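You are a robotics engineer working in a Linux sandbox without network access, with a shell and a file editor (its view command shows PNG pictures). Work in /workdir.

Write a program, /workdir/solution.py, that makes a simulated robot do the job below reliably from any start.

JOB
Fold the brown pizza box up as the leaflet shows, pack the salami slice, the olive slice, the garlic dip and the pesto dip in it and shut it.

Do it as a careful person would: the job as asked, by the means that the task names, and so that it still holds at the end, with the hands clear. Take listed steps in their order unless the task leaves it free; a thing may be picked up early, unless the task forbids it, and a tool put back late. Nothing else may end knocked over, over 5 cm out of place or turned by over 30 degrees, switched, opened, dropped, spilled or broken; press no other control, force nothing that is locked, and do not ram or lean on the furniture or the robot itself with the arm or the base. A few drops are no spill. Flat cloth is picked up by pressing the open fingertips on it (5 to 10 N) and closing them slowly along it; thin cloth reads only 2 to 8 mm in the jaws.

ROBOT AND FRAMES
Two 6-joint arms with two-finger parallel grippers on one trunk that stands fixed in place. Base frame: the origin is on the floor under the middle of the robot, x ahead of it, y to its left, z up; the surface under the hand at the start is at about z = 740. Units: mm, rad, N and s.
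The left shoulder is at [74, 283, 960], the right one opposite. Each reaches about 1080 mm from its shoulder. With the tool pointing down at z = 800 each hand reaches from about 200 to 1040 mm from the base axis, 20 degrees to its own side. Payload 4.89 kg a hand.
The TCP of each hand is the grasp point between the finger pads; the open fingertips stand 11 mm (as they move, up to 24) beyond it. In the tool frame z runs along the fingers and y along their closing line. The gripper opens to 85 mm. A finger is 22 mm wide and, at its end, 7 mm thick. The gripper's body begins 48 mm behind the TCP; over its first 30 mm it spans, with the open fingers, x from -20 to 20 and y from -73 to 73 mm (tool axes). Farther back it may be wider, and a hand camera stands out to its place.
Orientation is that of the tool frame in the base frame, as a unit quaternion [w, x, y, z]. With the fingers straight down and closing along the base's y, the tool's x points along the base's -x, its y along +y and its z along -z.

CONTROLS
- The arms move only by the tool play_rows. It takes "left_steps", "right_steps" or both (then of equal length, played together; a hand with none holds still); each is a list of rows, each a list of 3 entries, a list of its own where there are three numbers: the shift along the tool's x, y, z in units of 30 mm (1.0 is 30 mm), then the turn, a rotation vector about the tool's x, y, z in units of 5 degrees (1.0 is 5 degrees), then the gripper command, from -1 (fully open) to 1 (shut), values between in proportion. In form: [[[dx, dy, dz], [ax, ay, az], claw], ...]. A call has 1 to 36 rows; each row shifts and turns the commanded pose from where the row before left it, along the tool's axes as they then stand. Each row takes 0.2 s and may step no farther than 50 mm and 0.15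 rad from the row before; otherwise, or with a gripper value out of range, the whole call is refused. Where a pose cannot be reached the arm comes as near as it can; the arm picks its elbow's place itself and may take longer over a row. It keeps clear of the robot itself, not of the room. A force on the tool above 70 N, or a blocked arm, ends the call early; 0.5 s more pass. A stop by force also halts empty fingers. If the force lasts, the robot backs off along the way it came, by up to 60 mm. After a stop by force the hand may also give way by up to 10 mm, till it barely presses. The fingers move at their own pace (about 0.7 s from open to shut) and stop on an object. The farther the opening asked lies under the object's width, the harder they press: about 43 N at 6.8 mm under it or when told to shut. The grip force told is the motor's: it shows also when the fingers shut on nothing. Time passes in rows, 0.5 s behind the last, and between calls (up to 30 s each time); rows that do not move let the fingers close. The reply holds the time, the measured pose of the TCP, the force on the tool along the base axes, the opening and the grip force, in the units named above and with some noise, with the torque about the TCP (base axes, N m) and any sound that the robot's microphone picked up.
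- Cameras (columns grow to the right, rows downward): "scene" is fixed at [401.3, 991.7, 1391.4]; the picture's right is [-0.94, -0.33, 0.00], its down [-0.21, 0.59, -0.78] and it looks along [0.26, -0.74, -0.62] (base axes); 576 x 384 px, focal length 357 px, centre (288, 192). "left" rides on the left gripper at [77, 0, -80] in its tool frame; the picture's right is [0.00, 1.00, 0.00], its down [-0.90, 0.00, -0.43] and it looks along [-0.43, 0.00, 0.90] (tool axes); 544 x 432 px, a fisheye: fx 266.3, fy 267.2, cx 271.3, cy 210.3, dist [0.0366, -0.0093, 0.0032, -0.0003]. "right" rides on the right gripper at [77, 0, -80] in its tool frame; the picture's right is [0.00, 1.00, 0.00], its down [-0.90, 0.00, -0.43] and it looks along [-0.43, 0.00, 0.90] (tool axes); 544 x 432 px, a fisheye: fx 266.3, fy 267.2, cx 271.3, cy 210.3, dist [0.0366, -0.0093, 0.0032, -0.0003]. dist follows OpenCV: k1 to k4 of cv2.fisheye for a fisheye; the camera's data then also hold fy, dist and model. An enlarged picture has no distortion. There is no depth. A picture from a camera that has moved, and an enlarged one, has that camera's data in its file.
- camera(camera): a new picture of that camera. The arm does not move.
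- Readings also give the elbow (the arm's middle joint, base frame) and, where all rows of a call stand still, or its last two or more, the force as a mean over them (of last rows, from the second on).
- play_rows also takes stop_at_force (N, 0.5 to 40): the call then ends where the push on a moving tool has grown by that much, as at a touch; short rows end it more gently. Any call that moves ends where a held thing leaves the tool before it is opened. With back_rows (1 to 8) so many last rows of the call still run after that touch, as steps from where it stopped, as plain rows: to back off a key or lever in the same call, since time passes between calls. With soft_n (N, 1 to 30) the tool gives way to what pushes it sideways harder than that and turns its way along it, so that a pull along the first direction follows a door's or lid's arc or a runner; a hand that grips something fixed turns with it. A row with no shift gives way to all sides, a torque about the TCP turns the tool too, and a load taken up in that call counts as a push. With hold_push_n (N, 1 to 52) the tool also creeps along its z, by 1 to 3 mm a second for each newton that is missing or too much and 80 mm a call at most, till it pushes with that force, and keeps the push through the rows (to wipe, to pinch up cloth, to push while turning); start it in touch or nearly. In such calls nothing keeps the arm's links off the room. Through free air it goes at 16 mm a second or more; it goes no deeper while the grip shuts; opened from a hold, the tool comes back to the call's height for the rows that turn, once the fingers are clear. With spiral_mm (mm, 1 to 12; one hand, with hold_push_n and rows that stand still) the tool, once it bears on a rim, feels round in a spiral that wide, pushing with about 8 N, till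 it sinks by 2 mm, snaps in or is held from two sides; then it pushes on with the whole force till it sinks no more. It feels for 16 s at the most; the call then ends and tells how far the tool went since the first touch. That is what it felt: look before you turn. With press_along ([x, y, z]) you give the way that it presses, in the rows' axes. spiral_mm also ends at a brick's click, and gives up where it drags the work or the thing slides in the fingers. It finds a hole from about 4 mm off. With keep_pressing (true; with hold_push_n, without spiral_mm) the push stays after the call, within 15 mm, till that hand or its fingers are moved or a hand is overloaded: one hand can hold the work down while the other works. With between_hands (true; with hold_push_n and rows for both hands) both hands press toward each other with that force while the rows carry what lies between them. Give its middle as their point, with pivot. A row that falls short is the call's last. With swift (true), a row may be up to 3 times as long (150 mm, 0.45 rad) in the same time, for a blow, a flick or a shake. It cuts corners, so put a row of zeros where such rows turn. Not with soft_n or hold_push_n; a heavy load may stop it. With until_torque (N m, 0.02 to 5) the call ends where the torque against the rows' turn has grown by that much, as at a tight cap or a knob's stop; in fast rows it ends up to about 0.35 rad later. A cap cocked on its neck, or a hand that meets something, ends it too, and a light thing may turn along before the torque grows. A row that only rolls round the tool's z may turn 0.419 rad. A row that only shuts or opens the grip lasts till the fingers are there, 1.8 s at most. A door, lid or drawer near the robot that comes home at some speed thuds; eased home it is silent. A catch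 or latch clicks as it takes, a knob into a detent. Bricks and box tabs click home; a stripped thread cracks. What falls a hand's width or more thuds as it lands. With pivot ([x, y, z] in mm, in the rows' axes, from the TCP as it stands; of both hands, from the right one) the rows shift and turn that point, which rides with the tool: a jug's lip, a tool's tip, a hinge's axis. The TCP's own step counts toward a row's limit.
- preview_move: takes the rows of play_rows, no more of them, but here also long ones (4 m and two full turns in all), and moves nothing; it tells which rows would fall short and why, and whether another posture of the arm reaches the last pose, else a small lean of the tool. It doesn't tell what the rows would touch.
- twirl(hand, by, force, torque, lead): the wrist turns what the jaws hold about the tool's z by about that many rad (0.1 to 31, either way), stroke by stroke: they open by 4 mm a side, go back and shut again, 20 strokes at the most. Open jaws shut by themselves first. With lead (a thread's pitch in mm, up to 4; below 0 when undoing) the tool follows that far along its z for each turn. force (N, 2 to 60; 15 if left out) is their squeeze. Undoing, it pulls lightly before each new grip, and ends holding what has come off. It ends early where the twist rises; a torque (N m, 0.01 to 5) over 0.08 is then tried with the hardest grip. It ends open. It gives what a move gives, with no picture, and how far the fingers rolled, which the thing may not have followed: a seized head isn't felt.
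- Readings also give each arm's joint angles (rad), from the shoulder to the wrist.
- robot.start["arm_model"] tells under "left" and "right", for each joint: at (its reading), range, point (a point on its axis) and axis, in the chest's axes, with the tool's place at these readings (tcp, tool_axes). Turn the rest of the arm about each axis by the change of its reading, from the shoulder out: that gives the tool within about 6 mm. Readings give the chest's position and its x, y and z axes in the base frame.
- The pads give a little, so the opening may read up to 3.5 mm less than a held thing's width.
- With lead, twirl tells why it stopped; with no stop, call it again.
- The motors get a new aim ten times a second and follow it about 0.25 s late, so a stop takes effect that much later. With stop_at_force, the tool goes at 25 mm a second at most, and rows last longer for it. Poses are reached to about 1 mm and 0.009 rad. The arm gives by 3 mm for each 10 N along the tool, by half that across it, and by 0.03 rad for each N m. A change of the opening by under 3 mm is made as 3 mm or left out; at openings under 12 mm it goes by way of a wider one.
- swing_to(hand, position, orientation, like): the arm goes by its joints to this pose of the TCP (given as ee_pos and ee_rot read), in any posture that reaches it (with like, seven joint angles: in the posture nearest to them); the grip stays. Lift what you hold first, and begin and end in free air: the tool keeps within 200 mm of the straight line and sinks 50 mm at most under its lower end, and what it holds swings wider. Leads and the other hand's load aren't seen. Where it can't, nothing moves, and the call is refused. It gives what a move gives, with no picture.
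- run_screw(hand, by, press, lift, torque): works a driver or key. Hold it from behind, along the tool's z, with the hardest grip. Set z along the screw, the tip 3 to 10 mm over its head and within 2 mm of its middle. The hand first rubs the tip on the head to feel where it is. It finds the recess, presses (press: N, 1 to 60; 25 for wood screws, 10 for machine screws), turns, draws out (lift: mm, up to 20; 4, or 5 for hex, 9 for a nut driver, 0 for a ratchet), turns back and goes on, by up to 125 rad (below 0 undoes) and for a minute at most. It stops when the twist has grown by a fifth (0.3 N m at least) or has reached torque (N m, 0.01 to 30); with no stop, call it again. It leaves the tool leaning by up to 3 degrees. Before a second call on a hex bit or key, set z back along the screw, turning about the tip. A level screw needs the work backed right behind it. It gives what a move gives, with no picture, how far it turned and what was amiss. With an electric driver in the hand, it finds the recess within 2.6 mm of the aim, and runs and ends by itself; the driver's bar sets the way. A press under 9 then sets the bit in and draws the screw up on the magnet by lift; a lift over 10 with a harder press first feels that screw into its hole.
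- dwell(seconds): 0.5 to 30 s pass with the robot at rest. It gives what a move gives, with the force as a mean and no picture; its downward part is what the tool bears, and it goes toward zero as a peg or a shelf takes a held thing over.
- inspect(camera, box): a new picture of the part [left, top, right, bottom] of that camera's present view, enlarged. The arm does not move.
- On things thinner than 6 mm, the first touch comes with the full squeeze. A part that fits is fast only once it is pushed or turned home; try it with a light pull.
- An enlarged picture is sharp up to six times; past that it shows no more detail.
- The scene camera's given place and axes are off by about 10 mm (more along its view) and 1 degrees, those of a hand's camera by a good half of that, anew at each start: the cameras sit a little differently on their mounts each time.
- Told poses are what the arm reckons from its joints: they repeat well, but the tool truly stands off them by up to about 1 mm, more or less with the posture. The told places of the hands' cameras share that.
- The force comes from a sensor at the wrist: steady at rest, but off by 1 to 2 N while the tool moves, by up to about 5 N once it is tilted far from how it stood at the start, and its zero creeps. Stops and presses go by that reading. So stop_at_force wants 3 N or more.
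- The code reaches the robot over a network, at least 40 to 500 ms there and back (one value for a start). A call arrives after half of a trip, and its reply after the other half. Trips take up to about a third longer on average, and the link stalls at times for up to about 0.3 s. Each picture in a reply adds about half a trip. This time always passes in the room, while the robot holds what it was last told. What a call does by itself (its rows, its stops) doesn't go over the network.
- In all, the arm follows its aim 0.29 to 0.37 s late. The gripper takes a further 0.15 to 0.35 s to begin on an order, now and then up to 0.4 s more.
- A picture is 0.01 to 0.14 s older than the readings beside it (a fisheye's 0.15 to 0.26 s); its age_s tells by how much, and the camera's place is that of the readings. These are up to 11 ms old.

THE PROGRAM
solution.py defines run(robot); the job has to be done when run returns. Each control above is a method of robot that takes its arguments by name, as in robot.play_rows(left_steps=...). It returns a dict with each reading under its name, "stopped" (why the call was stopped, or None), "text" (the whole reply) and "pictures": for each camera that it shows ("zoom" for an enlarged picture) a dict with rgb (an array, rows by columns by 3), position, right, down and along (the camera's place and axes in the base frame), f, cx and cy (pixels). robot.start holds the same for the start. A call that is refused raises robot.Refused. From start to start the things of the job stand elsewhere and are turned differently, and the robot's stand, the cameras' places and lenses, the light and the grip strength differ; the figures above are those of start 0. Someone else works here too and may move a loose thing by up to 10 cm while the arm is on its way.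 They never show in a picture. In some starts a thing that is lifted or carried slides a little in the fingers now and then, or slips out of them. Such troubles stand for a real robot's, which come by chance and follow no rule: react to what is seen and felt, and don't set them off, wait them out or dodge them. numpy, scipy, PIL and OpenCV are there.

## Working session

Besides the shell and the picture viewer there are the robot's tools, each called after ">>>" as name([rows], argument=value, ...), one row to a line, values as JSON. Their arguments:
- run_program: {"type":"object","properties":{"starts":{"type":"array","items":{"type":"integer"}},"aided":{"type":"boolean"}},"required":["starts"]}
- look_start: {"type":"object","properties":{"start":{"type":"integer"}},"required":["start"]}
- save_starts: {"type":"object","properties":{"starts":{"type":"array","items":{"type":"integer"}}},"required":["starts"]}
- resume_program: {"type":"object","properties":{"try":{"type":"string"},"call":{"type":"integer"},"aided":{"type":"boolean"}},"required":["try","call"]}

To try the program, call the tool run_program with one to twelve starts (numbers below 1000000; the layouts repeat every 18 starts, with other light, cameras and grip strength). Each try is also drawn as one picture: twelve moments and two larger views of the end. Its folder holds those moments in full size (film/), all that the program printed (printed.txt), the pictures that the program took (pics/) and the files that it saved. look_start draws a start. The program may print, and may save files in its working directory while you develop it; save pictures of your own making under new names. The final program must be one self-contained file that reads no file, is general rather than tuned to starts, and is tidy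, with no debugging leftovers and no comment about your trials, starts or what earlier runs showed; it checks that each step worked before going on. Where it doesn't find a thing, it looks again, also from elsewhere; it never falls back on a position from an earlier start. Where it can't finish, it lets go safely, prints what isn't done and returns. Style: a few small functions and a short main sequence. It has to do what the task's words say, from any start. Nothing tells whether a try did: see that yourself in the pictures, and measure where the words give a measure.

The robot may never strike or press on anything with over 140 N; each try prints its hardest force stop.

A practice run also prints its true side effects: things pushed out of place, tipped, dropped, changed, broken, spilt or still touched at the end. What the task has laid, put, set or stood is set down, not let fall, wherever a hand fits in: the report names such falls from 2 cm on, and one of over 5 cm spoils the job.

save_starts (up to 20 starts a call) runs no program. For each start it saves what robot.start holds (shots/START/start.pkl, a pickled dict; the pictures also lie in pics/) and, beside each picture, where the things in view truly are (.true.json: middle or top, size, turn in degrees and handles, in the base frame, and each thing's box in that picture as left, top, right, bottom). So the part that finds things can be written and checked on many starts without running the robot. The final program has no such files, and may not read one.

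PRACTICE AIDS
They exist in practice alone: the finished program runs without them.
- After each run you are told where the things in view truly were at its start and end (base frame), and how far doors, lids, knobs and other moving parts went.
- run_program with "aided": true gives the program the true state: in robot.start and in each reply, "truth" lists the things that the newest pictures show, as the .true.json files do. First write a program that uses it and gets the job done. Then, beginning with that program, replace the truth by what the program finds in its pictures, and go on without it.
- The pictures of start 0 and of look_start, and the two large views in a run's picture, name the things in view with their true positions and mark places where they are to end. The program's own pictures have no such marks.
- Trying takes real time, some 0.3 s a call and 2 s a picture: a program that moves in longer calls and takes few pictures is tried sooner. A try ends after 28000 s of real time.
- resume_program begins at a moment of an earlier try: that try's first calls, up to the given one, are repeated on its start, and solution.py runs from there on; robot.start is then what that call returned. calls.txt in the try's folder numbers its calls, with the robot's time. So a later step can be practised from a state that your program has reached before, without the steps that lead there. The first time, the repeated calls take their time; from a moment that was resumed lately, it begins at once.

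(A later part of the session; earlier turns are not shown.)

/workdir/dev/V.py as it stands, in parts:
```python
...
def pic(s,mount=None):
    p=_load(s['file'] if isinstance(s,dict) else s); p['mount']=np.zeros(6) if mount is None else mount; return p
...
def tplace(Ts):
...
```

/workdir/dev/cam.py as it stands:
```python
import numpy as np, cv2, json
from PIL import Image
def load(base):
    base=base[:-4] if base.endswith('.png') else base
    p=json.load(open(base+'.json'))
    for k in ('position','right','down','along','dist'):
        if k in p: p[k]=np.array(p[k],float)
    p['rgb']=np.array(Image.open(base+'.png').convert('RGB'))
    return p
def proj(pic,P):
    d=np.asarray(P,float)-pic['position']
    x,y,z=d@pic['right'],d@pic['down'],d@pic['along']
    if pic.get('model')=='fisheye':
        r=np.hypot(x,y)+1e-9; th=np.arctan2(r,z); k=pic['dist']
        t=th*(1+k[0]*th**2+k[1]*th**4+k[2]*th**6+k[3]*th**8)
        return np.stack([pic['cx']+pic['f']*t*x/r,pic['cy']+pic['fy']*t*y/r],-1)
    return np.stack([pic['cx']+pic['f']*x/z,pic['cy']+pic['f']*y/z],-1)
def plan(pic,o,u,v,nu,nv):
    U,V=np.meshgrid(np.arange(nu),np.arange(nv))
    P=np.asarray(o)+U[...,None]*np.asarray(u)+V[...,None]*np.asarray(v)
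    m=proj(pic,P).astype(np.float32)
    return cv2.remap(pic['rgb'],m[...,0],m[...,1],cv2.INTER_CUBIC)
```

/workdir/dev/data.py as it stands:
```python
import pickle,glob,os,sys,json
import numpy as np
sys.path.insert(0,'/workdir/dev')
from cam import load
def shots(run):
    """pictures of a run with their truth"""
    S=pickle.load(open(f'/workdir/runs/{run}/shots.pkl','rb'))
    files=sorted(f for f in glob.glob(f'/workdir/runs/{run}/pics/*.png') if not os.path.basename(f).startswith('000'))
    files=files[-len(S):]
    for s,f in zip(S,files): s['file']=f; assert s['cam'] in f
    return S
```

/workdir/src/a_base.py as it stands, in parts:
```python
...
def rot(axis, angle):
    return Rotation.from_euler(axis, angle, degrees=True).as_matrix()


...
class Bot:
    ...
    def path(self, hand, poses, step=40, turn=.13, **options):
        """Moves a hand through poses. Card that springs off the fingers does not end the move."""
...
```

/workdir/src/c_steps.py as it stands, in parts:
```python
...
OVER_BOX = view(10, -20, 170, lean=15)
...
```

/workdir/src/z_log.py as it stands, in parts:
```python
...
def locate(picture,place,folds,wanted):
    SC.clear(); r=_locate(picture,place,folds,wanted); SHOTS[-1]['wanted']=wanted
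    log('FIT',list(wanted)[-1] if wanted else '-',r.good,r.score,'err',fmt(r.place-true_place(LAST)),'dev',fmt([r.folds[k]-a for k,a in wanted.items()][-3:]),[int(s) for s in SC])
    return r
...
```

```bash
cd /workdir
mkdir -p old/src_ctx8; cp src/*.py old/src_ctx8/; grep -E " CAL " runs/067_start*/log.txt | awk 'NR%5==0' | cut -c1-120; grep -E " T " runs/067_start51/log.txt | tail -4 | cut -c1-100; awk '$1>=215' runs/067_start51/log.txt | grep -vE "FOOD (look_closely|find_food)| look_closely | find_food " | sed -E 's/ d \([^)]*\)//' | cut -c1-135 | awk '{print}' | grep -E "put|swing|grip_|tuck|shut|FOOD|pull_closer" | head -60
```

```text
runs/067_start44/log.txt:31 CAL 1339 True err (0.7 0.5 0.1) [  1.35  -2.24 -10.24  -0.15  -0.2    0.68]
runs/067_start48/log.txt:31 CAL 1355 True err (-1.3 0.2 0.2) [  0.69  -2.64 -14.38  -0.22   0.08   0.24]
runs/067_start51/log.txt:31 CAL 1327 True err (0.6 0.4 0.2) [-1.18  4.63 -4.25  0.16  0.78  0.06]
161 T (763.4 135.5 20.3) BW=38 FW=89 IW=91 LBE=86 LFE=90 LS=90 RBE=86 RFE=90 RS=90 WT=88
168 T (763.6 135.7 20.3) BW=38 FW=89 IW=91 LBE=86 LFE=90 LS=90 RBE=86 RFE=90 RS=90 WT=88
291 T (nan nan nan) FL=66 FW=89 IW=91 LFE=90 LW=93 RBE=86 RFE=90 RW=91 WT=88
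311 T (759.1 145.8 18.7) FL=87 FW=89 IW=91 LFE=90 LID=92 LW=93 RFE=90 RS=90 RW=90 WT=88
220 FOOD pack garlic dip 0.97 (825.8 124.0 743.0) err (1.8 -0.0 0.0) yaw 0 tilt 0
220 FOOD pack pesto dip 0.85 (797.5 191.4 743.0) err (1.5 0.4 0.0) yaw 0 tilt 0
220 FOOD pack olive slice 0.03 (735.4 183.3 743.0) err (-214.6 406.3 -7.0) yaw 81 tilt 0
223 pull_closer r (81.7 -401.3 66.4) F (0.1 1.1 -1.1) op 30.0 0.0 | (-0.8 -0.5 -0.6) 
224 pull_closer r (81.8 -401.2 41.7) F (-0.4 1.5 -1.0) op 30.0 0.1 | (-0.7 -0.3 -1.0) 
225 pull_closer r (0.0 -396.9 41.9) F (-0.1 1.1 -1.0) op 30.0 0.1 | (-0.4 -0.4 -0.9) 
226 pull_closer r (-0.2 -396.9 81.8) F (0.0 0.9 -1.5) op 30.0 0.2 | (-0.6 -0.5 -0.7) 
227 pull_closer r (0.1 -397.0 119.6) F (-0.4 1.3 -1.4) op 30.0 0.0 | (-0.8 -0.5 -0.8) 
239 put r (-29.0 39.6 86.3) F (0.1 0.4 -1.0) op 46.3 0.9 | (-0.5 -0.9 -0.7) 
240 put r (-28.6 39.5 35.4) F (0.0 0.4 -1.4) op 46.8 1.5 | (-0.1 -0.8 -0.8) TOUCH
241 put r (-28.5 39.6 30.7) F (-0.4 0.8 -0.1) op 46.8 0.8 | (-0.4 -0.7 -0.4) TOUCH
242 put r (-28.4 39.5 30.8) F (-0.4 0.6 -0.1) op 54.5 0.1 | (-0.7 -0.5 -0.1) 
243 put r (-29.2 39.3 72.0) F (-0.3 0.7 -0.5) op 54.5 0.1 | (-0.5 -0.9 -0.4) 
244 put r (-29.0 39.3 108.6) F (0.0 0.1 -1.0) op 54.5 0.0 | (-0.3 -0.7 -0.8) 
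250 FOOD pack salami slice 0.03 (772.7 76.9 743.0) err (-252.3 265.9 -7.0) yaw 87 tilt 0
253 pull_closer r (158.0 -397.7 67.4) F (-0.3 1.3 -1.0) op 30.0 0.1 | (-0.9 -0.4 -0.6) 
254 pull_closer r (158.2 -397.8 41.9) F (0.2 1.7 -1.7) op 30.0 0.1 | (-0.8 -0.2 -0.7) 
255 pull_closer r (77.1 -394.0 42.0) F (-0.2 1.9 -1.4) op 30.0 0.1 | (-0.8 -0.2 -0.6) 
256 pull_closer r (75.8 -394.1 81.5) F (-0.5 1.9 -1.8) op 30.0 0.0 | (-0.9 -0.2 -0.9) 
257 pull_closer r (76.4 -394.4 120.2) F (-0.1 1.5 -2.0) op 30.0 0.1 | (-0.4 -0.6 -0.4) 
260 pull_closer r (81.9 -391.8 68.0) F (-0.4 1.5 -1.5) op 29.5 0.0 | (-0.7 0.3 -0.7) 
261 pull_closer r (82.0 -392.0 43.1) F (-0.2 1.1 -1.0) op 29.5 0.0 | (-0.5 -0.0 -0.4) 
262 pull_closer r (1.2 -382.8 43.1) F (-1.1 1.4 -1.4) op 30.0 0.1 | (-0.3 -0.3 -0.6) 
263 pull_closer r (1.2 -382.0 82.9) F (-0.1 1.4 -1.8) op 29.5 0.2 | (-0.9 -0.5 -0.8) 
264 pull_closer r (1.1 -381.8 120.2) F (-0.3 1.7 -1.4) op 30.0 0.0 | (-0.3 -0.4 -0.7) 
276 put r (-29.6 -31.4 85.0) F (-0.3 0.7 -1.2) op 46.8 0.9 | (-0.7 -0.4 -1.0) 
277 put r (-29.6 -31.4 34.8) F (-0.1 1.3 -0.3) op 46.8 1.3 | (-0.6 -0.3 -1.4) TOUCH
278 put r (-29.7 -31.3 34.9) F (-0.2 1.1 -0.5) op 53.6 0.1 | (-0.9 -0.3 -0.8) 
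279 put r (-29.8 -31.7 75.0) F (-0.4 0.8 -0.8) op 54.0 0.0 | (-0.5 -0.4 -0.5) 
280 put r (-30.3 -32.3 109.6) F (0.4 0.9 -0.5) op 54.0 0.1 | (-0.5 -0.1 -0.5) 
292 swing_lid r (-0.7 -130.2 43.0) F (0.7 -0.2 2.6) op 50.0 0.1 | (0.1 -0.6 -0.7) 
293 swing_lid r (0.0 -114.2 43.0) F (-0.0 -1.7 2.3) op 50.0 0.3 | (0.3 -0.9 -0.6) 
294 swing_lid l (0.8 378.8 98.5) F (-0.5 0.6 -0.6) op 50.0 0.2 | (0.5 -0.2 2.1) 
295 swing_lid l (0.1 106.6 68.7) F (-0.4 6.4 2.3) op 50.4 0.3 | (0.0 -3.7 2.0) 
296 swing_lid l (0.3 89.4 67.6) F (-0.6 6.3 -0.6) op 62.0 2.3 | (0.1 -5.0 1.5) 
297 shut_lid r (0.1 -169.8 122.5) F (0.8 -0.3 1.5) op 50.0 0.1 | (-0.7 0.3 1.0) 
298 grip_crease r (0.2 -80.1 187.1) F (0.0 0.0 0.0) op 50.0 0.0 | (-1.0 0.9 0.7) 
299 grip_crease r (0.4 -74.7 127.6) F (0.4 -0.4 1.4) op 50.4 0.7 | (-0.8 0.5 -1.2) 
300 tuck_flap r (0.4 -95.5 80.7) F (0.9 0.9 3.6) op 22.0 0.1 | (-0.9 0.2 -1.1) stopped in row 22 (right hand): the held thing left the 
301 tuck_flap r (0.4 -95.5 80.7) F (0.4 0.3 5.1) op 22.0 0.1 | (-0.7 0.4 -1.2) 
302 tuck_flap r (-0.3 -63.5 108.2) F (0.2 0.2 1.4) op 0.0 16.0 | (-0.8 1.0 -1.0) 
303 tuck_flap r (0.0 -63.6 77.7) F (0.3 0.1 1.8) op 0.0 16.4 | (-1.0 0.7 -1.2) 
304 shut_lid r (-0.1 -93.0 176.9) F (0.5 0.2 1.4) op 0.0 16.1 | (-0.9 0.2 -1.0) 
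308 shut_lid l (-0.3 208.0 307.4) F (-1.3 0.6 -1.0) op 62.0 0.2 | (0.1 -0.3 1.7) 
```

```bash
cd /workdir && python - <<'E'
exec(open('/workdir/dev/V.py').read())
for s in shots('067_start51'):
    if s['n']>165:
        T=s['truth']; p=tplace(T)
        print(s['n'],s['tag'],None if p is None else np.round(p,1),np.round(s['place'],1),{k[:3]:T[k]['centre'][:2] for k in ('salami slice','olive slice','garlic dip','pesto dip','') if k in T and T[k]['centre'][1]>0})
E
grep -E "^(28[0-9]|29[01]) " runs/067_start51/log.txt | cut -c1-150
```

```text
168 look [763.6 135.7  20.3] [763.7 137.3  20.4] {'': [764.0, 136.0]}
174 find_food None [764.4 135.5  20.6] {'': [763.0, 136.0]}
176 find_food None [764.4 135.5  20.6] {'': [763.0, 136.0]}
178 find_food None [764.4 135.5  20.6] {'': [763.0, 136.0]}
180 look_closely None [764.4 135.5  20.6] {'': [763.0, 136.0]}
182 look_closely None [764.4 135.5  20.6] {'': [763.0, 136.0]}
193 look_closely [763.4 135.7  20.3] [764.4 135.5  20.6] {'gar': [824.0, 124.0], '': [763.0, 136.0]}
195 look_closely [763.4 135.7  20.3] [764.4 135.5  20.6] {'gar': [824.0, 124.0], '': [763.0, 136.0]}
199 find_food None [764.4 135.5  20.6] {'gar': [824.0, 124.0], '': [763.0, 136.0]}
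201 look_closely None [764.4 135.5  20.6] {'gar': [824.0, 124.0], '': [763.0, 136.0]}
203 look_closely None [764.4 135.5  20.6] {'gar': [824.0, 124.0], '': [763.0, 136.0]}
214 look_closely [763.1 135.7  20.1] [764.4 135.5  20.6] {'gar': [824.0, 124.0], 'pes': [796.0, 191.0], '': [763.0, 136.0]}
216 look_closely [763.4 135.7  20.3] [764.4 135.5  20.6] {'gar': [824.0, 124.0], 'pes': [796.0, 191.0], '': [763.0, 136.0]}
220 pack [763.3 135.7  20.3] [764.4 135.5  20.6] {'gar': [824.0, 124.0], 'pes': [796.0, 191.0], '': [763.0, 136.0]}
222 find_food None [764.4 135.5  20.6] {'gar': [824.0, 124.0], 'pes': [796.0, 191.0], '': [763.0, 136.0]}
229 find_food None [764.4 135.5  20.6] {'gar': [824.0, 124.0], 'pes': [796.0, 191.0], '': [763.0, 136.0]}
231 look_closely None [764.4 135.5  20.6] {'gar': [824.0, 124.0], 'pes': [796.0, 191.0], '': [763.0, 136.0]}
233 look_closely None [764.4 135.5  20.6] {'gar': [824.0, 124.0], 'pes': [796.0, 191.0], '': [763.0, 136.0]}
246 look_closely [760.  145.9  18.1] [764.4 135.5  20.6] {'oli': [727.0, 164.0], 'gar': [821.0, 131.0], 'pes': [795.0, 199.0], '': [760.0, 146.0]}
248 look_closely [760.  145.9  18.1] [764.4 135.5  20.6] {'oli': [727.0, 164.0], 'gar': [821.0, 131.0], 'pes': [795.0, 199.0], '': [760.0, 146.0]}
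252 find_food None [764.4 135.5  20.6] {'oli': [727.0, 164.0], 'gar': [821.0, 131.0], 'pes': [795.0, 199.0], '': [760.0, 146.0]}
259 find_food None [764.4 135.5  20.6] {'oli': [727.0, 164.0], 'gar': [821.0, 131.0], 'pes': [795.0, 199.0], '': [760.0, 146.0]}
266 find_food [760.  146.   18.1] [764.4 135.5  20.6] {'oli': [727.0, 164.0], 'gar': [821.0, 131.0], 'pes': [795.0, 199.0], '': [760.0, 146.0]}
268 look_closely None [764.4 135.5  20.6] {'oli': [727.0, 164.0], 'gar': [821.0, 131.0], 'pes': [795.0, 199.0], '': [760.0, 146.0]}
270 look_closely None [764.4 135.5  20.6] {'oli': [727.0, 164.0], 'gar': [821.0, 131.0], 'pes': [795.0, 199.0], '': [760.0, 146.0]}
282 look_closely [759.9 145.   18.3] [764.4 135.5  20.6] {'sal': [751.0, 96.0], 'oli': [727.0, 163.0], 'gar': [821.0, 130.0], 'pes': [795.0, 198.0], '': [760.0, 145.0]}
284 look_closely [760.  145.1  18.2] [764.4 135.5  20.6] {'sal': [751.0, 96.0], 'oli': [727.0, 163.0], 'gar': [821.0, 130.0], 'pes': [795.0, 198.0], '': [760.0, 145.0]}
291 look None [764.4 135.5  20.6] {'sal': [751.0, 96.0], 'oli': [727.0, 163.0], 'gar': [821.0, 130.0], 'pes': [795.0, 198.0], '': [760.0, 145.0]}
311 look [759.1 145.8  18.7] [761.1 146.8  18.5] {'sal': [752.0, 96.0], 'oli': [727.0, 164.0], 'gar': [821.0, 131.0], 'pes': [794.0, 199.0], '': [759.0, 146.0]}
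280 put r (-30.3 -32.3 109.6) d (-0.4 -0.6 -0.4) F (0.4 0.9 -0.5) op 54.0 0.1 | (-0.5 -0.1 -0.5) 
281 look_closely r (-28.1 -31.6 137.8) d (0.7 0.4 -0.1) F (0.1 0.6 -1.0) op 60.1 0.0 | (-0.5 -0.1 -1.1) 
283 look_closely r (-28.9 -31.6 62.9) d (-0.2 0.4 -0.0) F (0.1 0.5 -0.4) op 60.1 0.0 | (-0.4 -0.3 -0.4) 
284 FOOD look_closely salami slice 0.73 (752.7 96.9 743.0) err (1.7 0.9 0.0) yaw -0 tilt 0
285 pack_one r (-29.1 -32.0 102.8) d (-0.1 -0.4 -0.1) F (-0.1 0.8 -0.5) op 60.1 0.1 | (-0.5 0.1 -0.9) 
286 pack_one r (-28.9 -32.0 130.2) d (0.2 0.0 0.2) F (0.2 0.8 -0.8) op 60.1 0.2 | (-0.4 -0.5 -0.7) 
287 park r (-29.1 -32.1 169.8) d (-0.3 -0.1 -0.4) F (-0.2 0.7 -0.7) op 60.1 0.1 | (-0.2 -0.3 -0.8) 
288 park r (-29.0 -32.0 170.2) d (0.1 0.1 0.2) F (0.4 0.9 -0.4) op 60.1 0.1 | (-0.8 -0.0 -0.9) 
289 park r (-79.5 -229.9 200.3) d (0.5 0.1 0.3) F (-0.2 0.8 -0.2) op 60.1 0.1 | (-0.3 0.2 -1.4) 
290 look l (34.2 109.9 299.8) d (-0.8 -0.1 -0.2) F (-0.1 -0.5 -0.5) op 85.3 0.0 | (0.3 1.2 -0.6) 
291 T (nan nan nan) FL=66 FW=89 IW=91 LFE=90 LW=93 RBE=86 RFE=90 RW=91 WT=88
291 FIT - True 325 err (nan nan nan) dev () [327, 325, 325]
```

```bash
cd /workdir
cat > dev/e4.py <<'E'
exec(open('/workdir/dev/V.py').read())
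for run in [os.path.basename(r) for p in ('054','055','064','065','067') for r in sorted(glob.glob(f'/workdir/runs/{p}_*'))]:
    for s in shots(run):
        if s['tag']=='pack':
            p=pic(s,s['mount']); t=tplace(s['truth'])
            if t is None: continue
            f=locate(p,s['place'],s['folds'],{}); g=locate(p,s['place']+[-6,14,-3],s['folds'],{})
            R=rot('z',t[2])[:2,:2]; e=lambda q:np.r_[(q-t)[:2]@R,(q-t)[2]].round(1)
            print(run,f.good,f.score,'old',e(s['place']),'new',e(f.place),'shifted',g.good,e(g.place))
E
python dev/e4.py; grep -h " put " runs/05[45]*/log.txt runs/06[4-7]*/log.txt | grep TOUCH | awk '{z=$6; sub(/\)/,"",z); op=$(NF-6); print (op>45.5?"slice":"dip"), int(z)}' | sort | uniq -c | awk '{printf "%s:%s x%s  ",$2,$3,$1}'
```

```text
054_start19 True 127 old [ 2.3 -0.2  0.4] new [-1.2  0.9 -0.1] shifted True [-1.2  0.9 -0.1]
054_start22 True 132 old [0.6 0.7 0. ] new [0.6 1.  0.5] shifted True [-1.4  1.  -0.1]
054_start24 True 122 old [ 2.3 -6.9  0.2] new [0.9 0.9 0.4] shifted True [1.  0.9 0.4]
054_start26 True 223 old [1.  0.9 0.5] new [0.8 1.1 0.2] shifted True [0.8 1.1 0.2]
054_start30 True 203 old [2.5 2.1 0.2] new [ 0.5  1.5 -0.1] shifted True [-0.1  1.4 -0.3]
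054_start33 True 113 old [0.9 0.1 0.3] new [-0.5  0.8 -0.2] shifted True [-0.5  0.8 -0.2]
055_start20 True 127 old [ 1.6  0.5 -0.5] new [1.  1.  0.3] shifted True [-1.1  0.8 -0.3]
055_start21 True 118 old [1.8 1.1 0.1] new [-0.5  0.8 -0.2] shifted True [-0.6  0.8 -0.2]
055_start23 True 169 old [1.3 1.5 0.3] new [-0.3  1.3  0.1] shifted True [-0.3  1.2  0. ]
055_start25 True 176 old [1.7 1.3 0.4] new [-0.1  0.2  0.1] shifted True [-0.1  0.2  0.1]
055_start27 True 171 old [0.6 0.9 0.3] new [-0.3  0.6 -0.3] shifted True [-0.3  0.6 -0.3]
055_start29 True 264 old [0.2 0.3 0.1] new [0.1 0.3 0.4] shifted True [0.1 0.3 0.4]
055_start31 True 228 old [0.2 0.5 0.1] new [2.  0.8 0.1] shifted True [2.  0.8 0.1]
055_start32 True 224 old [ 1.5  1.3 -0.1] new [-0.7  1.3 -0.3] shifted True [-0.7  1.3 -0.3]
055_start34 True 224 old [ 0.2 -0.2 -0.2] new [-0.6  0.5  0. ] shifted True [-0.6  0.5  0. ]
055_start36 True 259 old [1.8 1.3 0.6] new [-0.1  0.7  0.5] shifted True [-0.1  0.6  0.5]
055_start46 True 154 old [-0.5  0.9 -0.3] new [-0.4  0.9  0.3] shifted True [-0.3  0.9  0.3]
055_start53 True 231 old [0.  0.4 0.1] new [-0.1  0.6 -0.1] shifted True [-0.1  0.6 -0.1]
064_start37 True 163 old [2.3 1.5 0.3] new [-0.9 -0.2 -0.1] shifted True [-0.9 -0.2 -0.1]
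064_start39 True 145 old [2.  0.7 0. ] new [-0.6  0.6  0.2] shifted True [-0.4  0.6  0.3]
065_start37 True 120 old [ 0.5  1.6 -0. ] new [-0.8  0.  -0.1] shifted True [-0.8  0.  -0.1]
065_start39 True 111 old [1.1 0.5 0.3] new [-0.1  0.5  0.3] shifted True [-0.1  0.5  0.4]
067_start44 True 241 old [ 0.3  2.2 -0.1] new [1.6 0.9 0.1] shifted True [1.6 0.9 0.1]
067_start48 True 127 old [0.  0.  0.1] new [-0.6  0.6  0.2] shifted True [-0.6  0.6  0.2]
067_start51 True 171 old [ 0.9 -0.6  0.3] new [0.7 0.1 0.2] shifted True [0.7 0.1 0.2]
dip:27 x5  dip:28 x14  dip:33 x2  dip:34 x2  dip:35 x3  dip:36 x27  dip:37 x6  slice:27 x5  slice:28 x5  slice:30 x1  slice:32 x1  slice:34 x1  slice:35 x1  
```

```bash
cd /workdir && ls && cat src/c_steps.py
```

```text
dev
old
pics
runs
shots
solution.py
src
start0

# ---------------------------------------------------------------- folding the tray

def under_edge(bot, hand, pose_at):
    """Sets an open finger on the table beside a flat edge; returns the fingertip's height there."""
    pose = pose_at(0)
    bot.go(hand, moved(pose, z=80), moved(pose, z=7))
    bot.touch(hand, 9, 3)
    return bot.pose(hand)[0][2] - pose[0][2] - 1.5


def fold_side(bot, side):
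    """Pushes on the edge of a side until it rises, and bends it over until the crease has set."""
    axes = rot('y', 4 * side) @ rot('z', -90) @ DOWN

    def at(angle, radius, z=0):
        return tips_at(vec(side * (91.5 + radius * cos(angle)), 15, radius * sin(angle) + z), axes, OPEN, side)

    floor = under_edge(bot, LEFT, lambda z: at(0, 53, z))
    angles = 3, 7, 12, 18, 25, 32, *range(40, 141, 10), 147
    bot.path(LEFT, [at(0, radius, floor) for radius in (49, 46, 43, 42.5)]
             + [at(a, np.interp(a, [30, 60, 90], [42.5, 42, 40])) for a in angles])
    bot.dwell(12)
    bot.path(LEFT, [at(a, 41) for a in (130, 110, 90, 70)] + [at(70, 41, 60)])


def fold_ear(bot, hand, side, end):
    """Sweeps an ear of a standing side inward with the shut fingers."""
    axes = rot('x', 35 if (side, end) == (FAR, FRONT) else 0) @ DOWN

    def at(angle):
        outward, along = vec(side * cos(angle), end * sin(angle), 0), vec(-side * sin(angle), end * cos(angle), 0)
        thickness = np.abs(outward @ axes[:, :2]) @ [11, 7] + 1.5
        return tips_at(vec(side * 92.5, end * 93.3, 10) + 42 * along + thickness * outward, axes, 0)

    bot.go(hand, moved(at(-22), z=65))
    bot.path(hand, [at(a) for a in (-22, *range(-10, 141, 10), 142)])
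    bot.dwell(12)
    bot.path(hand, [at(a) for a in range(127, 55, -15)] + [moved(at(60), z=70)])


def outer_tip(y, z, tilt, opening=OPEN, end=FRONT):
    """The pose with the tip of the finger that is nearer that end of the blank at (y, z)."""
    return tips_at(vec(0, y, z), rot('x', -end * tilt) @ DOWN, opening, end)


def astride(z, opening):
    """The pose with one finger on either side of the front wall."""
    return tips_at(vec(0, -93, z), DOWN, opening)


def crease_wall_top(bot):
    """Lifts the front panel by its edge and pushes on, so that it buckles at the top of the wall."""
    def at(angle):
        radius = 104 - np.interp(angle, [3, 8, 17, 25], [5.5, 4.5, 4, 6])
        tilt = np.interp(angle, [1.5, 5, 12, 20], [4, 12, 30, 45])
        return outer_tip(-96.5 - radius * cos(angle), radius * sin(angle) - .5, tilt)

    floor = under_edge(bot, RIGHT, lambda z: outer_tip(-206, z, 4))
    bot.path(RIGHT, [outer_tip(y, floor, 4) for y in (-201, -198, -195.5, -195)]
             + [at(a) for a in (1.5, 3, 5, 8, 11, 14, 17, 20, 22.5)]
             + [outer_tip(*p) for p in ((-185, 40.5, 45), (-180, 42, 45), (-174, 43, 45), (-166, 43, 38),
                                        (-156, 43, 28), (-144, 43, 18), (-130, 40, 10))], turn=.07)
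    bot.path(RIGHT, [outer_tip(-146, 35, 6), outer_tip(-153, 20, 4)]
             + [outer_tip(y, floor, 4) for y in (-153, -147, -143.5, -142.5)], step=10)
    if bot.lag(RIGHT)[2] > 5:                           # the inner finger rides on the folded edge: ease it down
        bot.path(RIGHT, [outer_tip(-143.5, floor, 5 + i, 75 - 10 * i) for i in (0, 1, 2, 2, 2, 2)], step=2)
        bot.path(RIGHT, [outer_tip(y, floor, 4) for y in (-143.5, -142.5)], step=2)


def standing(angle):
    """The pose with the right hand's outer finger behind the front wall as that rises."""
    radius = np.interp(angle, [40, 90], [46, 38])
    y = -96.5 - radius * cos(angle) - np.interp(angle, [40, 90], [0, 2])
    return outer_tip(y, radius * sin(angle), np.interp(angle, [30, 90], [4, 30]))


def fold_front(bot):
    """Stands the front wall up, rolls the inner wall over the ears and pinches it home."""
    angles = 3, 7, 12, 18, 25, 32, 40, 50, 60, 70, 80, 90
    if bot.folds.get('front wall', 0) < 15:
        crease_wall_top(bot)
    else:
        bot.go(RIGHT, moved(standing(25), z=90))
        angles = angles[4:]
    bot.path(RIGHT, [standing(a) for a in angles] + [outer_tip(-99, 37, 66)])
    rolling = (37, 64, 45), (36, 45, 37), (36, 27, 31), (35, 4, 27), (26, 0, 24)
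    bot.path(RIGHT, [outer_tip(-99, *p) for p in rolling], step=2.5, turn=.05)
    pinch_front(bot)


def pinch_front(bot):
    """Pinches the double wall flat, then lowers the fingers, which drags the tabs into their slots."""
    for _ in range(4):
        bot.path(RIGHT, [outer_tip(-99, 13, 0, 23)] * 2, step=2.5)
        bot.path(RIGHT, [outer_tip(-99, 17, 0, 13)], step=1.2)
        bot.path(RIGHT, [astride(17, 0)] * 14)
        if bot.opening(RIGHT) < 10.8:
            break
    bot.path(RIGHT, [astride(9, 0)] * 6, step=1.5)
    bot.path(RIGHT, [astride(11, 40)] * 4 + [astride(75, 40)])


def seat_front(bot):
    """Presses on the top of the front wall, and pinches it again while it stands too high."""
    pose = tips_at(vec(0, -90, 60), rot('x', 5) @ rot('z', -90) @ DOWN, 0)
    for tries_left in 2, 1, 0:
        bot.go(RIGHT, moved(pose, z=20), pose)
        bot.touch(RIGHT, 15, 4)
        bot.stay(RIGHT, 10, hold_push_n=45)
        height = 60 + bot.reading(RIGHT)[0][2] - bot.to_base(pose)[0][2]
        bot.rise(RIGHT, 120)
        if height < 53.2 or not tries_left:
            return
        bot.go(RIGHT, astride(80, 30), astride(30, 30))
        pinch_front(bot)


def slide_tray(bot, goal):
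    """Takes the tray by its front wall and slides it to the goal."""
    for _ in range(3):
        bot.go(RIGHT, astride(100, 36), astride(60, 36))
        if not bot.touch(RIGHT, 32, 5):
            bot.path(RIGHT, [astride(28, opening) for opening in (25, 15, 3, 3, 3)])
            if 8 < bot.opening(RIGHT) < 12:
                bot.path(RIGHT, carried(bot, bot.pose(RIGHT), goal, np.linspace(0, 1, 9)))
                bot.place = goal
            bot.stay(RIGHT, 4, 36)
        bot.rise(RIGHT, 120)
        look(bot, LEFT)
        if is_at(bot, goal, 10, 3):
            return
    raise Unfinished('the tray cannot be turned on the table')


# ---------------------------------------------------------------- folding the lid

def raise_lid(bot):
    """Gets a finger under the flap where that overhangs the table and lifts lid and back wall as one plate."""
    def at(angle, radius=None):
        radius = radius or np.interp(angle, [14, 30], [263, 251.5])
        tilt = np.interp(angle, [0, 8, 30, 98], [35, 45, 45, -3])
        y, z = 96.5 + radius * cos(angle) + 1.5 * sin(angle), radius * sin(angle) - .5
        return moved(outer_tip(y, z, tilt, end=BACK), x=-45)

    bot.go(LEFT, moved(at(-3, 283), z=120), moved(at(-3, 283), z=40))
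    bot.path(LEFT, [at(-3, 283)] + [at(a) for a in (-3, -1, 1, 3, 5, 8, 11, 14, *range(20, 99, 6))], step=30)
    bot.dwell(12)
    bot.path(LEFT, [at(a) for a in (90, 80, 70, 60, 50, 44)]
             + [moved(outer_tip(327, 222, 35, end=BACK), x=-45), outer_tip(330, 330, 20, end=BACK)])


def lid_axes(angle):
    """The directions up the raised lid and out of its inner face."""
    return vec(0, cos(angle), sin(angle)), vec(0, -sin(angle), cos(angle))


def fold_wing(bot, side):
    """Turns a wing up between the fingers, then pinches it against the lid until the crease has set."""
    def at(lid, angle, reach, opening, slant):
        up, inward = lid_axes(lid)
        out = vec(side, 0, 0) * cos(angle) + inward * sin(angle)
        axes = tool_axes(side * (up * sin(slant) - out * cos(slant)), -up * cos(slant) - out * sin(slant))
        return tips_at(vec(side * 87, 96.5, 1.5) + 195.5 * up + reach * out, axes, opening)

    def fork(angle, opening=0):
        return at(40, angle, 30, opening, 25)

    def pinch(angle, wider=0, out=0):
        half = (180 - angle) / 2
        return at(43, -half, 10 + out - 27 * cos(half), 54 * sin(half) + 3 / cos(half) + wider, 30)

    start = bot.folds.get(f'{SIDE[side]} wing', 0)
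    bot.go(LEFT, (vec(0, 380, 290), rot('x', -45) @ rot('z', -90) @ DOWN, 70),
           drawn_back(fork(start, 70), 90), drawn_back(fork(start, 70), 45))
    bot.path(LEFT, [fork(start, opening) for opening in (70, 55, 40, 25, 10, 0, 0, 0)])
    bot.path(LEFT, [fork(a) for a in np.r_[5:121:7.5, 125] if a > start])
    bot.dwell(6)
    bot.path(LEFT, [fork(a) for a in np.r_[118:65:-7.5]] + [fork(68, 30)] * 3 + [drawn_back(fork(68, 30), 55)])
    bot.path(LEFT, [drawn_back(pinch(67, 16, 40), 55), pinch(67, 16, 40)])
    bot.path(LEFT, [pinch(67, 12, 6), pinch(67)], step=6)
    bot.path(LEFT, [pinch(a) for a in np.r_[75:121:7.5, 127:163:7, [163] * 4]])
    bot.dwell(12)
    bot.path(LEFT, [pinch(a) for a in range(153, 85, -12)] + [pinch(90, 12, 35), drawn_back(pinch(90, 12, 35), 60)])


def fold_flap(bot):
    """Turns the flap up between the fingers until the crease has set."""
    up, inward = lid_axes(40)

    def fork(angle, opening=0):
        out, near = up * cos(angle) + inward * sin(angle), vec(NEAR, 0, 0)
        axes = tool_axes(near * cos(35) - out * sin(35), -out * cos(35) - near * sin(35))
        return tips_at(vec(0, 96.5, 1.5) + 233 * up + 17 * out, axes, opening)

    start = bot.folds.get('flap', 0)
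    bot.go(LEFT, drawn_back(fork(start, 70), 110), drawn_back(fork(start, 70), 50))
    bot.path(LEFT, [fork(start, opening) for opening in (70, 55, 40, 25, 10, 0, 0, 0)])
    bot.path(LEFT, [fork(a) for a in np.r_[5:113:7, 113] if a > start])
    bot.dwell(10)
    bot.path(LEFT, [fork(a) for a in np.r_[106:64:-7]] + [fork(65, 30)] * 3 + [drawn_back(fork(65, 30), 70)])


# ---------------------------------------------------------------- packing

OVER_BOX = view(10, -20, 170, lean=15)


def find_food(bot, food, first):
    """Looks for a thing beside the box and in it, from one place after another, beginning with the given one."""
    middle = vec(bot.edge + 220, bot.place[1] - 250, BOARD_Z)
    poses = [bot.to_box(moved(view(x, y, 230, lean=lean), *middle))
             for x, y, lean in ((-150, -80, 8), (10, -80, 8), (-90, -200, 15), (-120, 40, 15))]
    poses.insert(1, OVER_BOX)
    for pose in poses[first:] + poses[:first]:
        sight = match_food([bot.picture(RIGHT, pose)], food, middle, 330, np.arange(0, 360, 8), 2)
        if sight.score > food.kind.sure:
            return sight
    raise Unfinished(f'the {food.name} is not to be seen')


def look_closely(bot, food, sight, heading, lean):
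    """Makes sure of a thing's place, level and turn from two heights over it."""
    pose = bot.to_box(grasp(food.kind, sight.foot, heading, lean, food.kind.width + 10))
    pictures = [bot.picture(RIGHT, moved(pose, z=z)) for z in (110, 35)]
    in_box = np.abs(bot.to_box((sight.foot, DOWN, 0))[0]).max() < 90
    yaws = sight.yaw + np.r_[-12:13:3, 168:193:3]
    return best_of(*(match_food(pictures, food, vec(*sight.foot[:2], z), 28, yaws, 1)
                     for z in ([FLOOR_Z] if in_box else [TABLE_Z, BOARD_Z])))


def goal_of(bot, food):
    return Sight(1, bot.to_base((vec(*food.place, FLOOR_Z - TABLE_Z), DOWN, 0))[0], bot.place[2])


def lies_well(bot, food, sight):
    """Whether a thing lies at its place, where the wings and the flap come down clear of it."""
    x, y, _ = np.abs((sight.foot - goal_of(bot, food).foot) @ bot.frame()[1])
    askew = abs(sin(sight.yaw - bot.place[2])) if food.spots else 0
    return sight.score > food.kind.sure and x + 25 * askew < 5 and y < 9


def within_reach(pose):
    """Whether the right arm gets to a pose in the base frame with its elbow still a little bent."""
    return np.linalg.norm((pose[0] - 255 * pose[1][:, 2])[:2] - RIGHT_ARM) < 905


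def grasp(kind, foot, heading, lean, opening):
    """The pose in which the right hand holds a thing that stands on the point foot."""
    axes = rot('z', heading) @ rot('y', -lean) @ DOWN
    beyond = (kind.grip_z - kind.tip_z) / cos(lean)
    return jaws(tips_at(foot + vec(0, 0, kind.grip_z) + axes[:, 2] * beyond, axes, kind.width), opening)


def bearing_of(foot):
    return np.degrees(np.arctan2(*(foot[:2] - RIGHT_ARM)[::-1]))


def along(line, heading):
    """Of the two directions along a line, the one that is nearer a heading."""
    return heading + (line - heading + 90) % 180 - 90


def plan_grasp(bot, food, sight, swing):
    """A heading and a lean of the hand that serve both to take a thing and to set it down, or None."""
    ahead, goal = bearing_of(sight.foot), goal_of(bot, food)
    for heading in [along(sight.yaw, ahead)] if food.spots else [ahead + swing, ahead]:
        for lean in (15, 20, 24, 28) if food.spots else (15, 20, 24, 28, 32):
            if (within_reach(grasp(food.kind, sight.foot, heading, lean, 0))
                    and within_reach(grasp(food.kind, goal.foot, goal.yaw, lean, 0))):
                return heading, lean
    return None


def pull_closer(bot, food, sight):
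    """Hooks the fingertips behind a thing that lies too far out and draws it toward the robot."""
    ahead = bearing_of(sight.foot)
    heading = (ahead + along(sight.yaw + 90, ahead)) / 2 if food.spots else ahead
    out = vec(cos(heading), sin(heading), 0)
    behind = sight.foot + (food.kind.width - 4) * out
    steep, flat = (tips_at(behind + vec(0, 0, z), rot('z', heading) @ rot('y', -lean) @ DOWN, 30)
                   for lean, z in ((35, 12.5), (45, 16)))
    pose = bot.to_box(steep if within_reach(steep) else flat)
    bot.go(RIGHT, moved(pose, z=70), moved(pose, z=25))
    bot.touch(RIGHT, 25, 4)
    hooked = bot.to_base(bot.pose(RIGHT))
    bot.path(RIGHT, [bot.to_box(moved(hooked, *(-distance * out))) for distance in (90, 82)], step=8)
    bot.rise(RIGHT, 120)


def take(bot, food, sight, heading, lean):
    """Picks a thing up gently and lifts it higher than the walls; returns whether the hand has it."""
    kind = food.kind
    heading = along(sight.yaw, heading) if food.spots else heading
    pose = bot.to_box(grasp(kind, sight.foot, heading, lean, kind.width + 10))
    bot.go(RIGHT, moved(pose, z=32))
    if bot.touch(RIGHT, 32, 3.5):
        if bot.pose(RIGHT)[0][2] > pose[0][2] + 6:
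            return False
        pose = moved(bot.pose(RIGHT), z=3)
    closed = jaws(pose, kind.squeeze)
    bot.path(RIGHT, [jaws(pose, kind.width + 4)] * 3 + [closed] * 4)
    bot.path(RIGHT, [moved(closed, z=15), moved(closed, z=TABLE_Z + 62 - sight.foot[2])], step=15)
    return has_load(bot, RIGHT)


def put(bot, food, lean):
    """Carries the held thing over the wall and sets it down at its place in the box."""
    _, foot, yaw = goal_of(bot, food)
    pose = bot.to_box(grasp(food.kind, foot, yaw, lean, food.kind.squeeze))
    bot.path(RIGHT, [moved(pose, z=59)], step=25)
    set_down(bot, RIGHT, pose[0][2] - 1)
    bot.stay(RIGHT, 4, food.kind.width + 4)
    bot.rise(RIGHT, 110)


def pack_one(bot, food, may_pull):
    """Moves a thing until it is seen at its place; if it is out of reach and may not be pulled, returns its x."""
    sight, misses = None, 0
    for _ in range(9):
        sight = sight or find_food(bot, food, misses // 2)
        plan = plan_grasp(bot, food, sight, 25 * misses * (-1) ** misses)
        if plan is None:
            if not may_pull:
                return sight.foot[0]
            pull_closer(bot, food, sight)
            sight = None
            continue
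        sight = look_closely(bot, food, sight, *plan)
        if lies_well(bot, food, sight):
            bot.rise(RIGHT, 130)
            return 0
        if sight.score > food.kind.sure and take(bot, food, sight, *plan):
            put(bot, food, plan[1])
            sight = goal_of(bot, food)
        else:
            let_go(bot, RIGHT)
            sight, misses = None, misses + 1
    raise Unfinished(f'the {food.name} cannot be brought to its place')


# ---------------------------------------------------------------- shutting

def pressing(point, normal, tilt=62, opening=50):
    """The pose with the left hand's inner finger on the outer face of card through a point (y, z)."""
    across, back = vec(cos(tilt), -sin(tilt)), vec(sin(tilt), cos(tilt))
    depth = min((a * across + b * back) @ normal for a, b in ((0, 0), (-6.5, 0), (-13, 6.5)))
    return tips_at(vec(0, *(point + normal * (1.5 - depth))), rot('x', -tilt) @ DOWN, opening, -1)


def behind_lid(angle, distance):
    """Pushes on the lid while it is still in line with the back wall."""
    return pressing(vec(96.5, 1.5) + distance * vec(cos(angle), sin(angle)), vec(sin(angle), -cos(angle)))


def on_lid(slope, distance=36, tilt=62, opening=50):
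    """Pushes on the lid while it stands open by slope on the upright back wall."""
    point = vec(96.5, 51.5) + distance * vec(-cos(slope), sin(slope))
    return pressing(point, vec(sin(slope), cos(slope)), tilt, opening)


def on_lid_and_wall(slope):
    """Pushes on the lid with one finger while the other keeps the back wall upright."""
    tilt, opening = min(62, slope + 17), np.interp(slope, [16, 45], [66, 50])
    for distance in np.arange(34, 80, .25):
        pose = on_lid(slope, distance, tilt, opening)
        if (pose[0] + pose[1] @ vec(0, opening / 2, tip_length(opening)))[1] <= 98:
            break
    return pose


def fence(y, z):
    """The pose with the flanks of the right hand's fingertips at (y, z), facing the front wall."""
    axes = rot('x', 30) @ rot('z', 90) @ DOWN
    return tips_at(vec(0, y, z) + 11 * axes[:, 0], axes, 50)


def tucking(slope, flap, radius=28, wider=0):
    """The pose with the right hand's fingers on lid and flap, bending the flap in to that angle."""
    half, axes = (180 - flap) / 2, rot('x', flap / 2 - slope) @ DOWN
    crease = vec(0, 96.5 - 183 * cos(slope), 51.5 + 183 * sin(slope))
    opening = 2 * (radius * sin(half) + 1.5 * cos(half)) + wider
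    return tips_at(crease + axes[:, 2] * (radius * cos(half) - 1.5 * sin(half)), axes, opening)


def swing_lid(bot):
    """The left hand swings the lid over while the right one braces the box."""
    bot.go(RIGHT, fence(-125, 120), fence(-110, 30))
    bot.path(RIGHT, [fence(-94, 30)], step=4)
    start = behind_lid(26, 215)
    bot.go(LEFT, (vec(0, 400, 300), *start[1:]), drawn_back(start, 60))
    bot.path(LEFT, [behind_lid(a, np.interp(a, [50, 88], [215, 88])) for a in np.arange(26, 89, 3.1)]
             + [on_lid(slope) for slope in range(88, 47, -4)])
    bot.path(LEFT, [on_lid_and_wall(slope) for slope in range(45, 23, -3)])


def grip_crease(bot):
    """Sets the right hand's fingers astride the crease of the flap; returns whether they sit well."""
    for lower in 0, 2, -2:
        bot.path(RIGHT, [drawn_back(tucking(24, 65), 55)])
        bot.path(RIGHT, [drawn_back(tucking(24 - lower, 65), 10), tucking(22, 65)], step=6)
        if bot.opening(RIGHT) < 55 and bot.lag(RIGHT)[2] < 2.5:
            return True
    return False


def tuck_flap(bot):
    """Bends the flap in, so that it passes behind the front wall; returns whether the lid then goes right down."""
    bot.path(RIGHT, [tucking(22, flap) for flap in (70, 75, 80, 85, 90, 95, 100, 105, 108, 108, 108)]
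             + [tucking(slope, 108) for slope in (20, 18, 16, 14, 12, 10.5, 10.5, 10.5)]
             + [tucking(9, 100, 25), tucking(7, 92, 20), tucking(5, 88, 14)])
    home = tips_at(vec(0, -55, 54), rot('x', 20) @ DOWN, 0)
    bot.path(RIGHT, [moved(bot.pose(RIGHT), z=25), moved(home, z=31)])
    bot.touch(RIGHT, 31, 20)
    return bot.reading(RIGHT)[0][2] < bot.to_base(home)[0][2] + 4


def shut_lid(bot):
    """Shuts the lid and takes both hands off it; returns whether it went right down."""
    swing_lid(bot)
    bot.path(RIGHT, [fence(-150, 110)])
    is_down = grip_crease(bot) and tuck_flap(bot)
    bot.path(RIGHT, [moved(bot.pose(RIGHT), y=-30, z=100)])
    park(bot, RIGHT)
    bot.path(LEFT, [moved(bot.pose(LEFT), y=30, z=40), moved(bot.pose(LEFT), y=120, z=240)])
    bot.dwell(10)
    return is_down


# ---------------------------------------------------------------- the job

def fold_tray(bot):
    pin(bot, RIGHT, 30)
    for side, name in SIDE.items():
        make_fold(bot, LEFT, {f'{name} side': 82}, fold_side, side)
    park(bot, LEFT)
    park(bot, RIGHT)
    pin(bot, LEFT, 50)
    for side, name in SIDE.items():
        make_fold(bot, RIGHT, {f'{name} front ear': 85}, fold_ear, RIGHT, side, FRONT)
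    for _ in range(3):
        make_fold(bot, RIGHT, TRAY, fold_front)
        seat_front(bot)
        if look(bot, RIGHT, TRAY):
            return bot.rise(LEFT, 170)
    raise Unfinished('the tabs of the front wall do not hold')


def fold_lid(bot):
    look(bot, LEFT)
    x, y, _ = bot.place                                 # turned so that the flap overhangs the table's edge
    slide_tray(bot, vec(x - 6, max(y - 82, np.interp(x, [605, 755], [170, 135])), np.interp(x, [605, 755], [14, 20])))
    pin(bot, RIGHT, 50)
    for side, name in SIDE.items():
        make_fold(bot, LEFT, {f'{name} back ear': 85}, fold_ear, LEFT, side, BACK)
    make_fold(bot, LEFT, {'lid': 1, 'back wall': 37.5}, raise_lid)
    if bot.place[0] < 640:                              # too near the robot for the left arm to get round a wing
        bot.rise(RIGHT, 120)
        slide_tray(bot, vec(655, *bot.place[1:]))
        pin(bot, RIGHT, 50)
    for side, name in SIDE.items():
        make_fold(bot, LEFT, {f'{name} wing': 93}, fold_wing, side)
    make_fold(bot, LEFT, {'flap': 66}, fold_flap)
    bot.rise(RIGHT, 170)


def pack(bot):
    bot.go(LEFT, (vec(35, 250, 330), rot('x', -25) @ DOWN, OPEN))
    left_at = {food: pack_one(bot, food, may_pull=False) for food in FOODS}
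    picture = bot.picture(RIGHT, OVER_BOX)
    for food in sorted(FOODS, key=left_at.get):         # the nearer first, or one would be pulled against the other
        _, foot, yaw = goal_of(bot, food)
        if not lies_well(bot, food, match_food([picture], food, foot, 20, yaw + np.r_[-9:10:3, 171:190:3], 1)):
            pack_one(bot, food, may_pull=True)


def shut(bot):
    park(bot, RIGHT)
    look(bot, LEFT)
    for _ in range(3):
        is_down = shut_lid(bot)
        if look(bot, RIGHT, SHUT) and is_down:
            return
    raise Unfinished('the lid will not stay shut')


def run(robot):
    bot = Bot(robot)
    steps = [(place_blank, 'placing the blank'), (fold_tray, 'folding the tray'), (fold_lid, 'folding the lid'),
             (pack, 'packing the food'), (shut, 'shutting the box')]
    try:
        while steps:
            steps[0][0](bot)
            steps.pop(0)
    except (Unfinished, robot.Refused) as reason:
        for hand in HANDS:
            with suppress(Unfinished, robot.Refused):
                let_go(bot, hand)
        print(f'Stopped, as {reason}. Not done:', ', '.join(name for _, name in steps))
```

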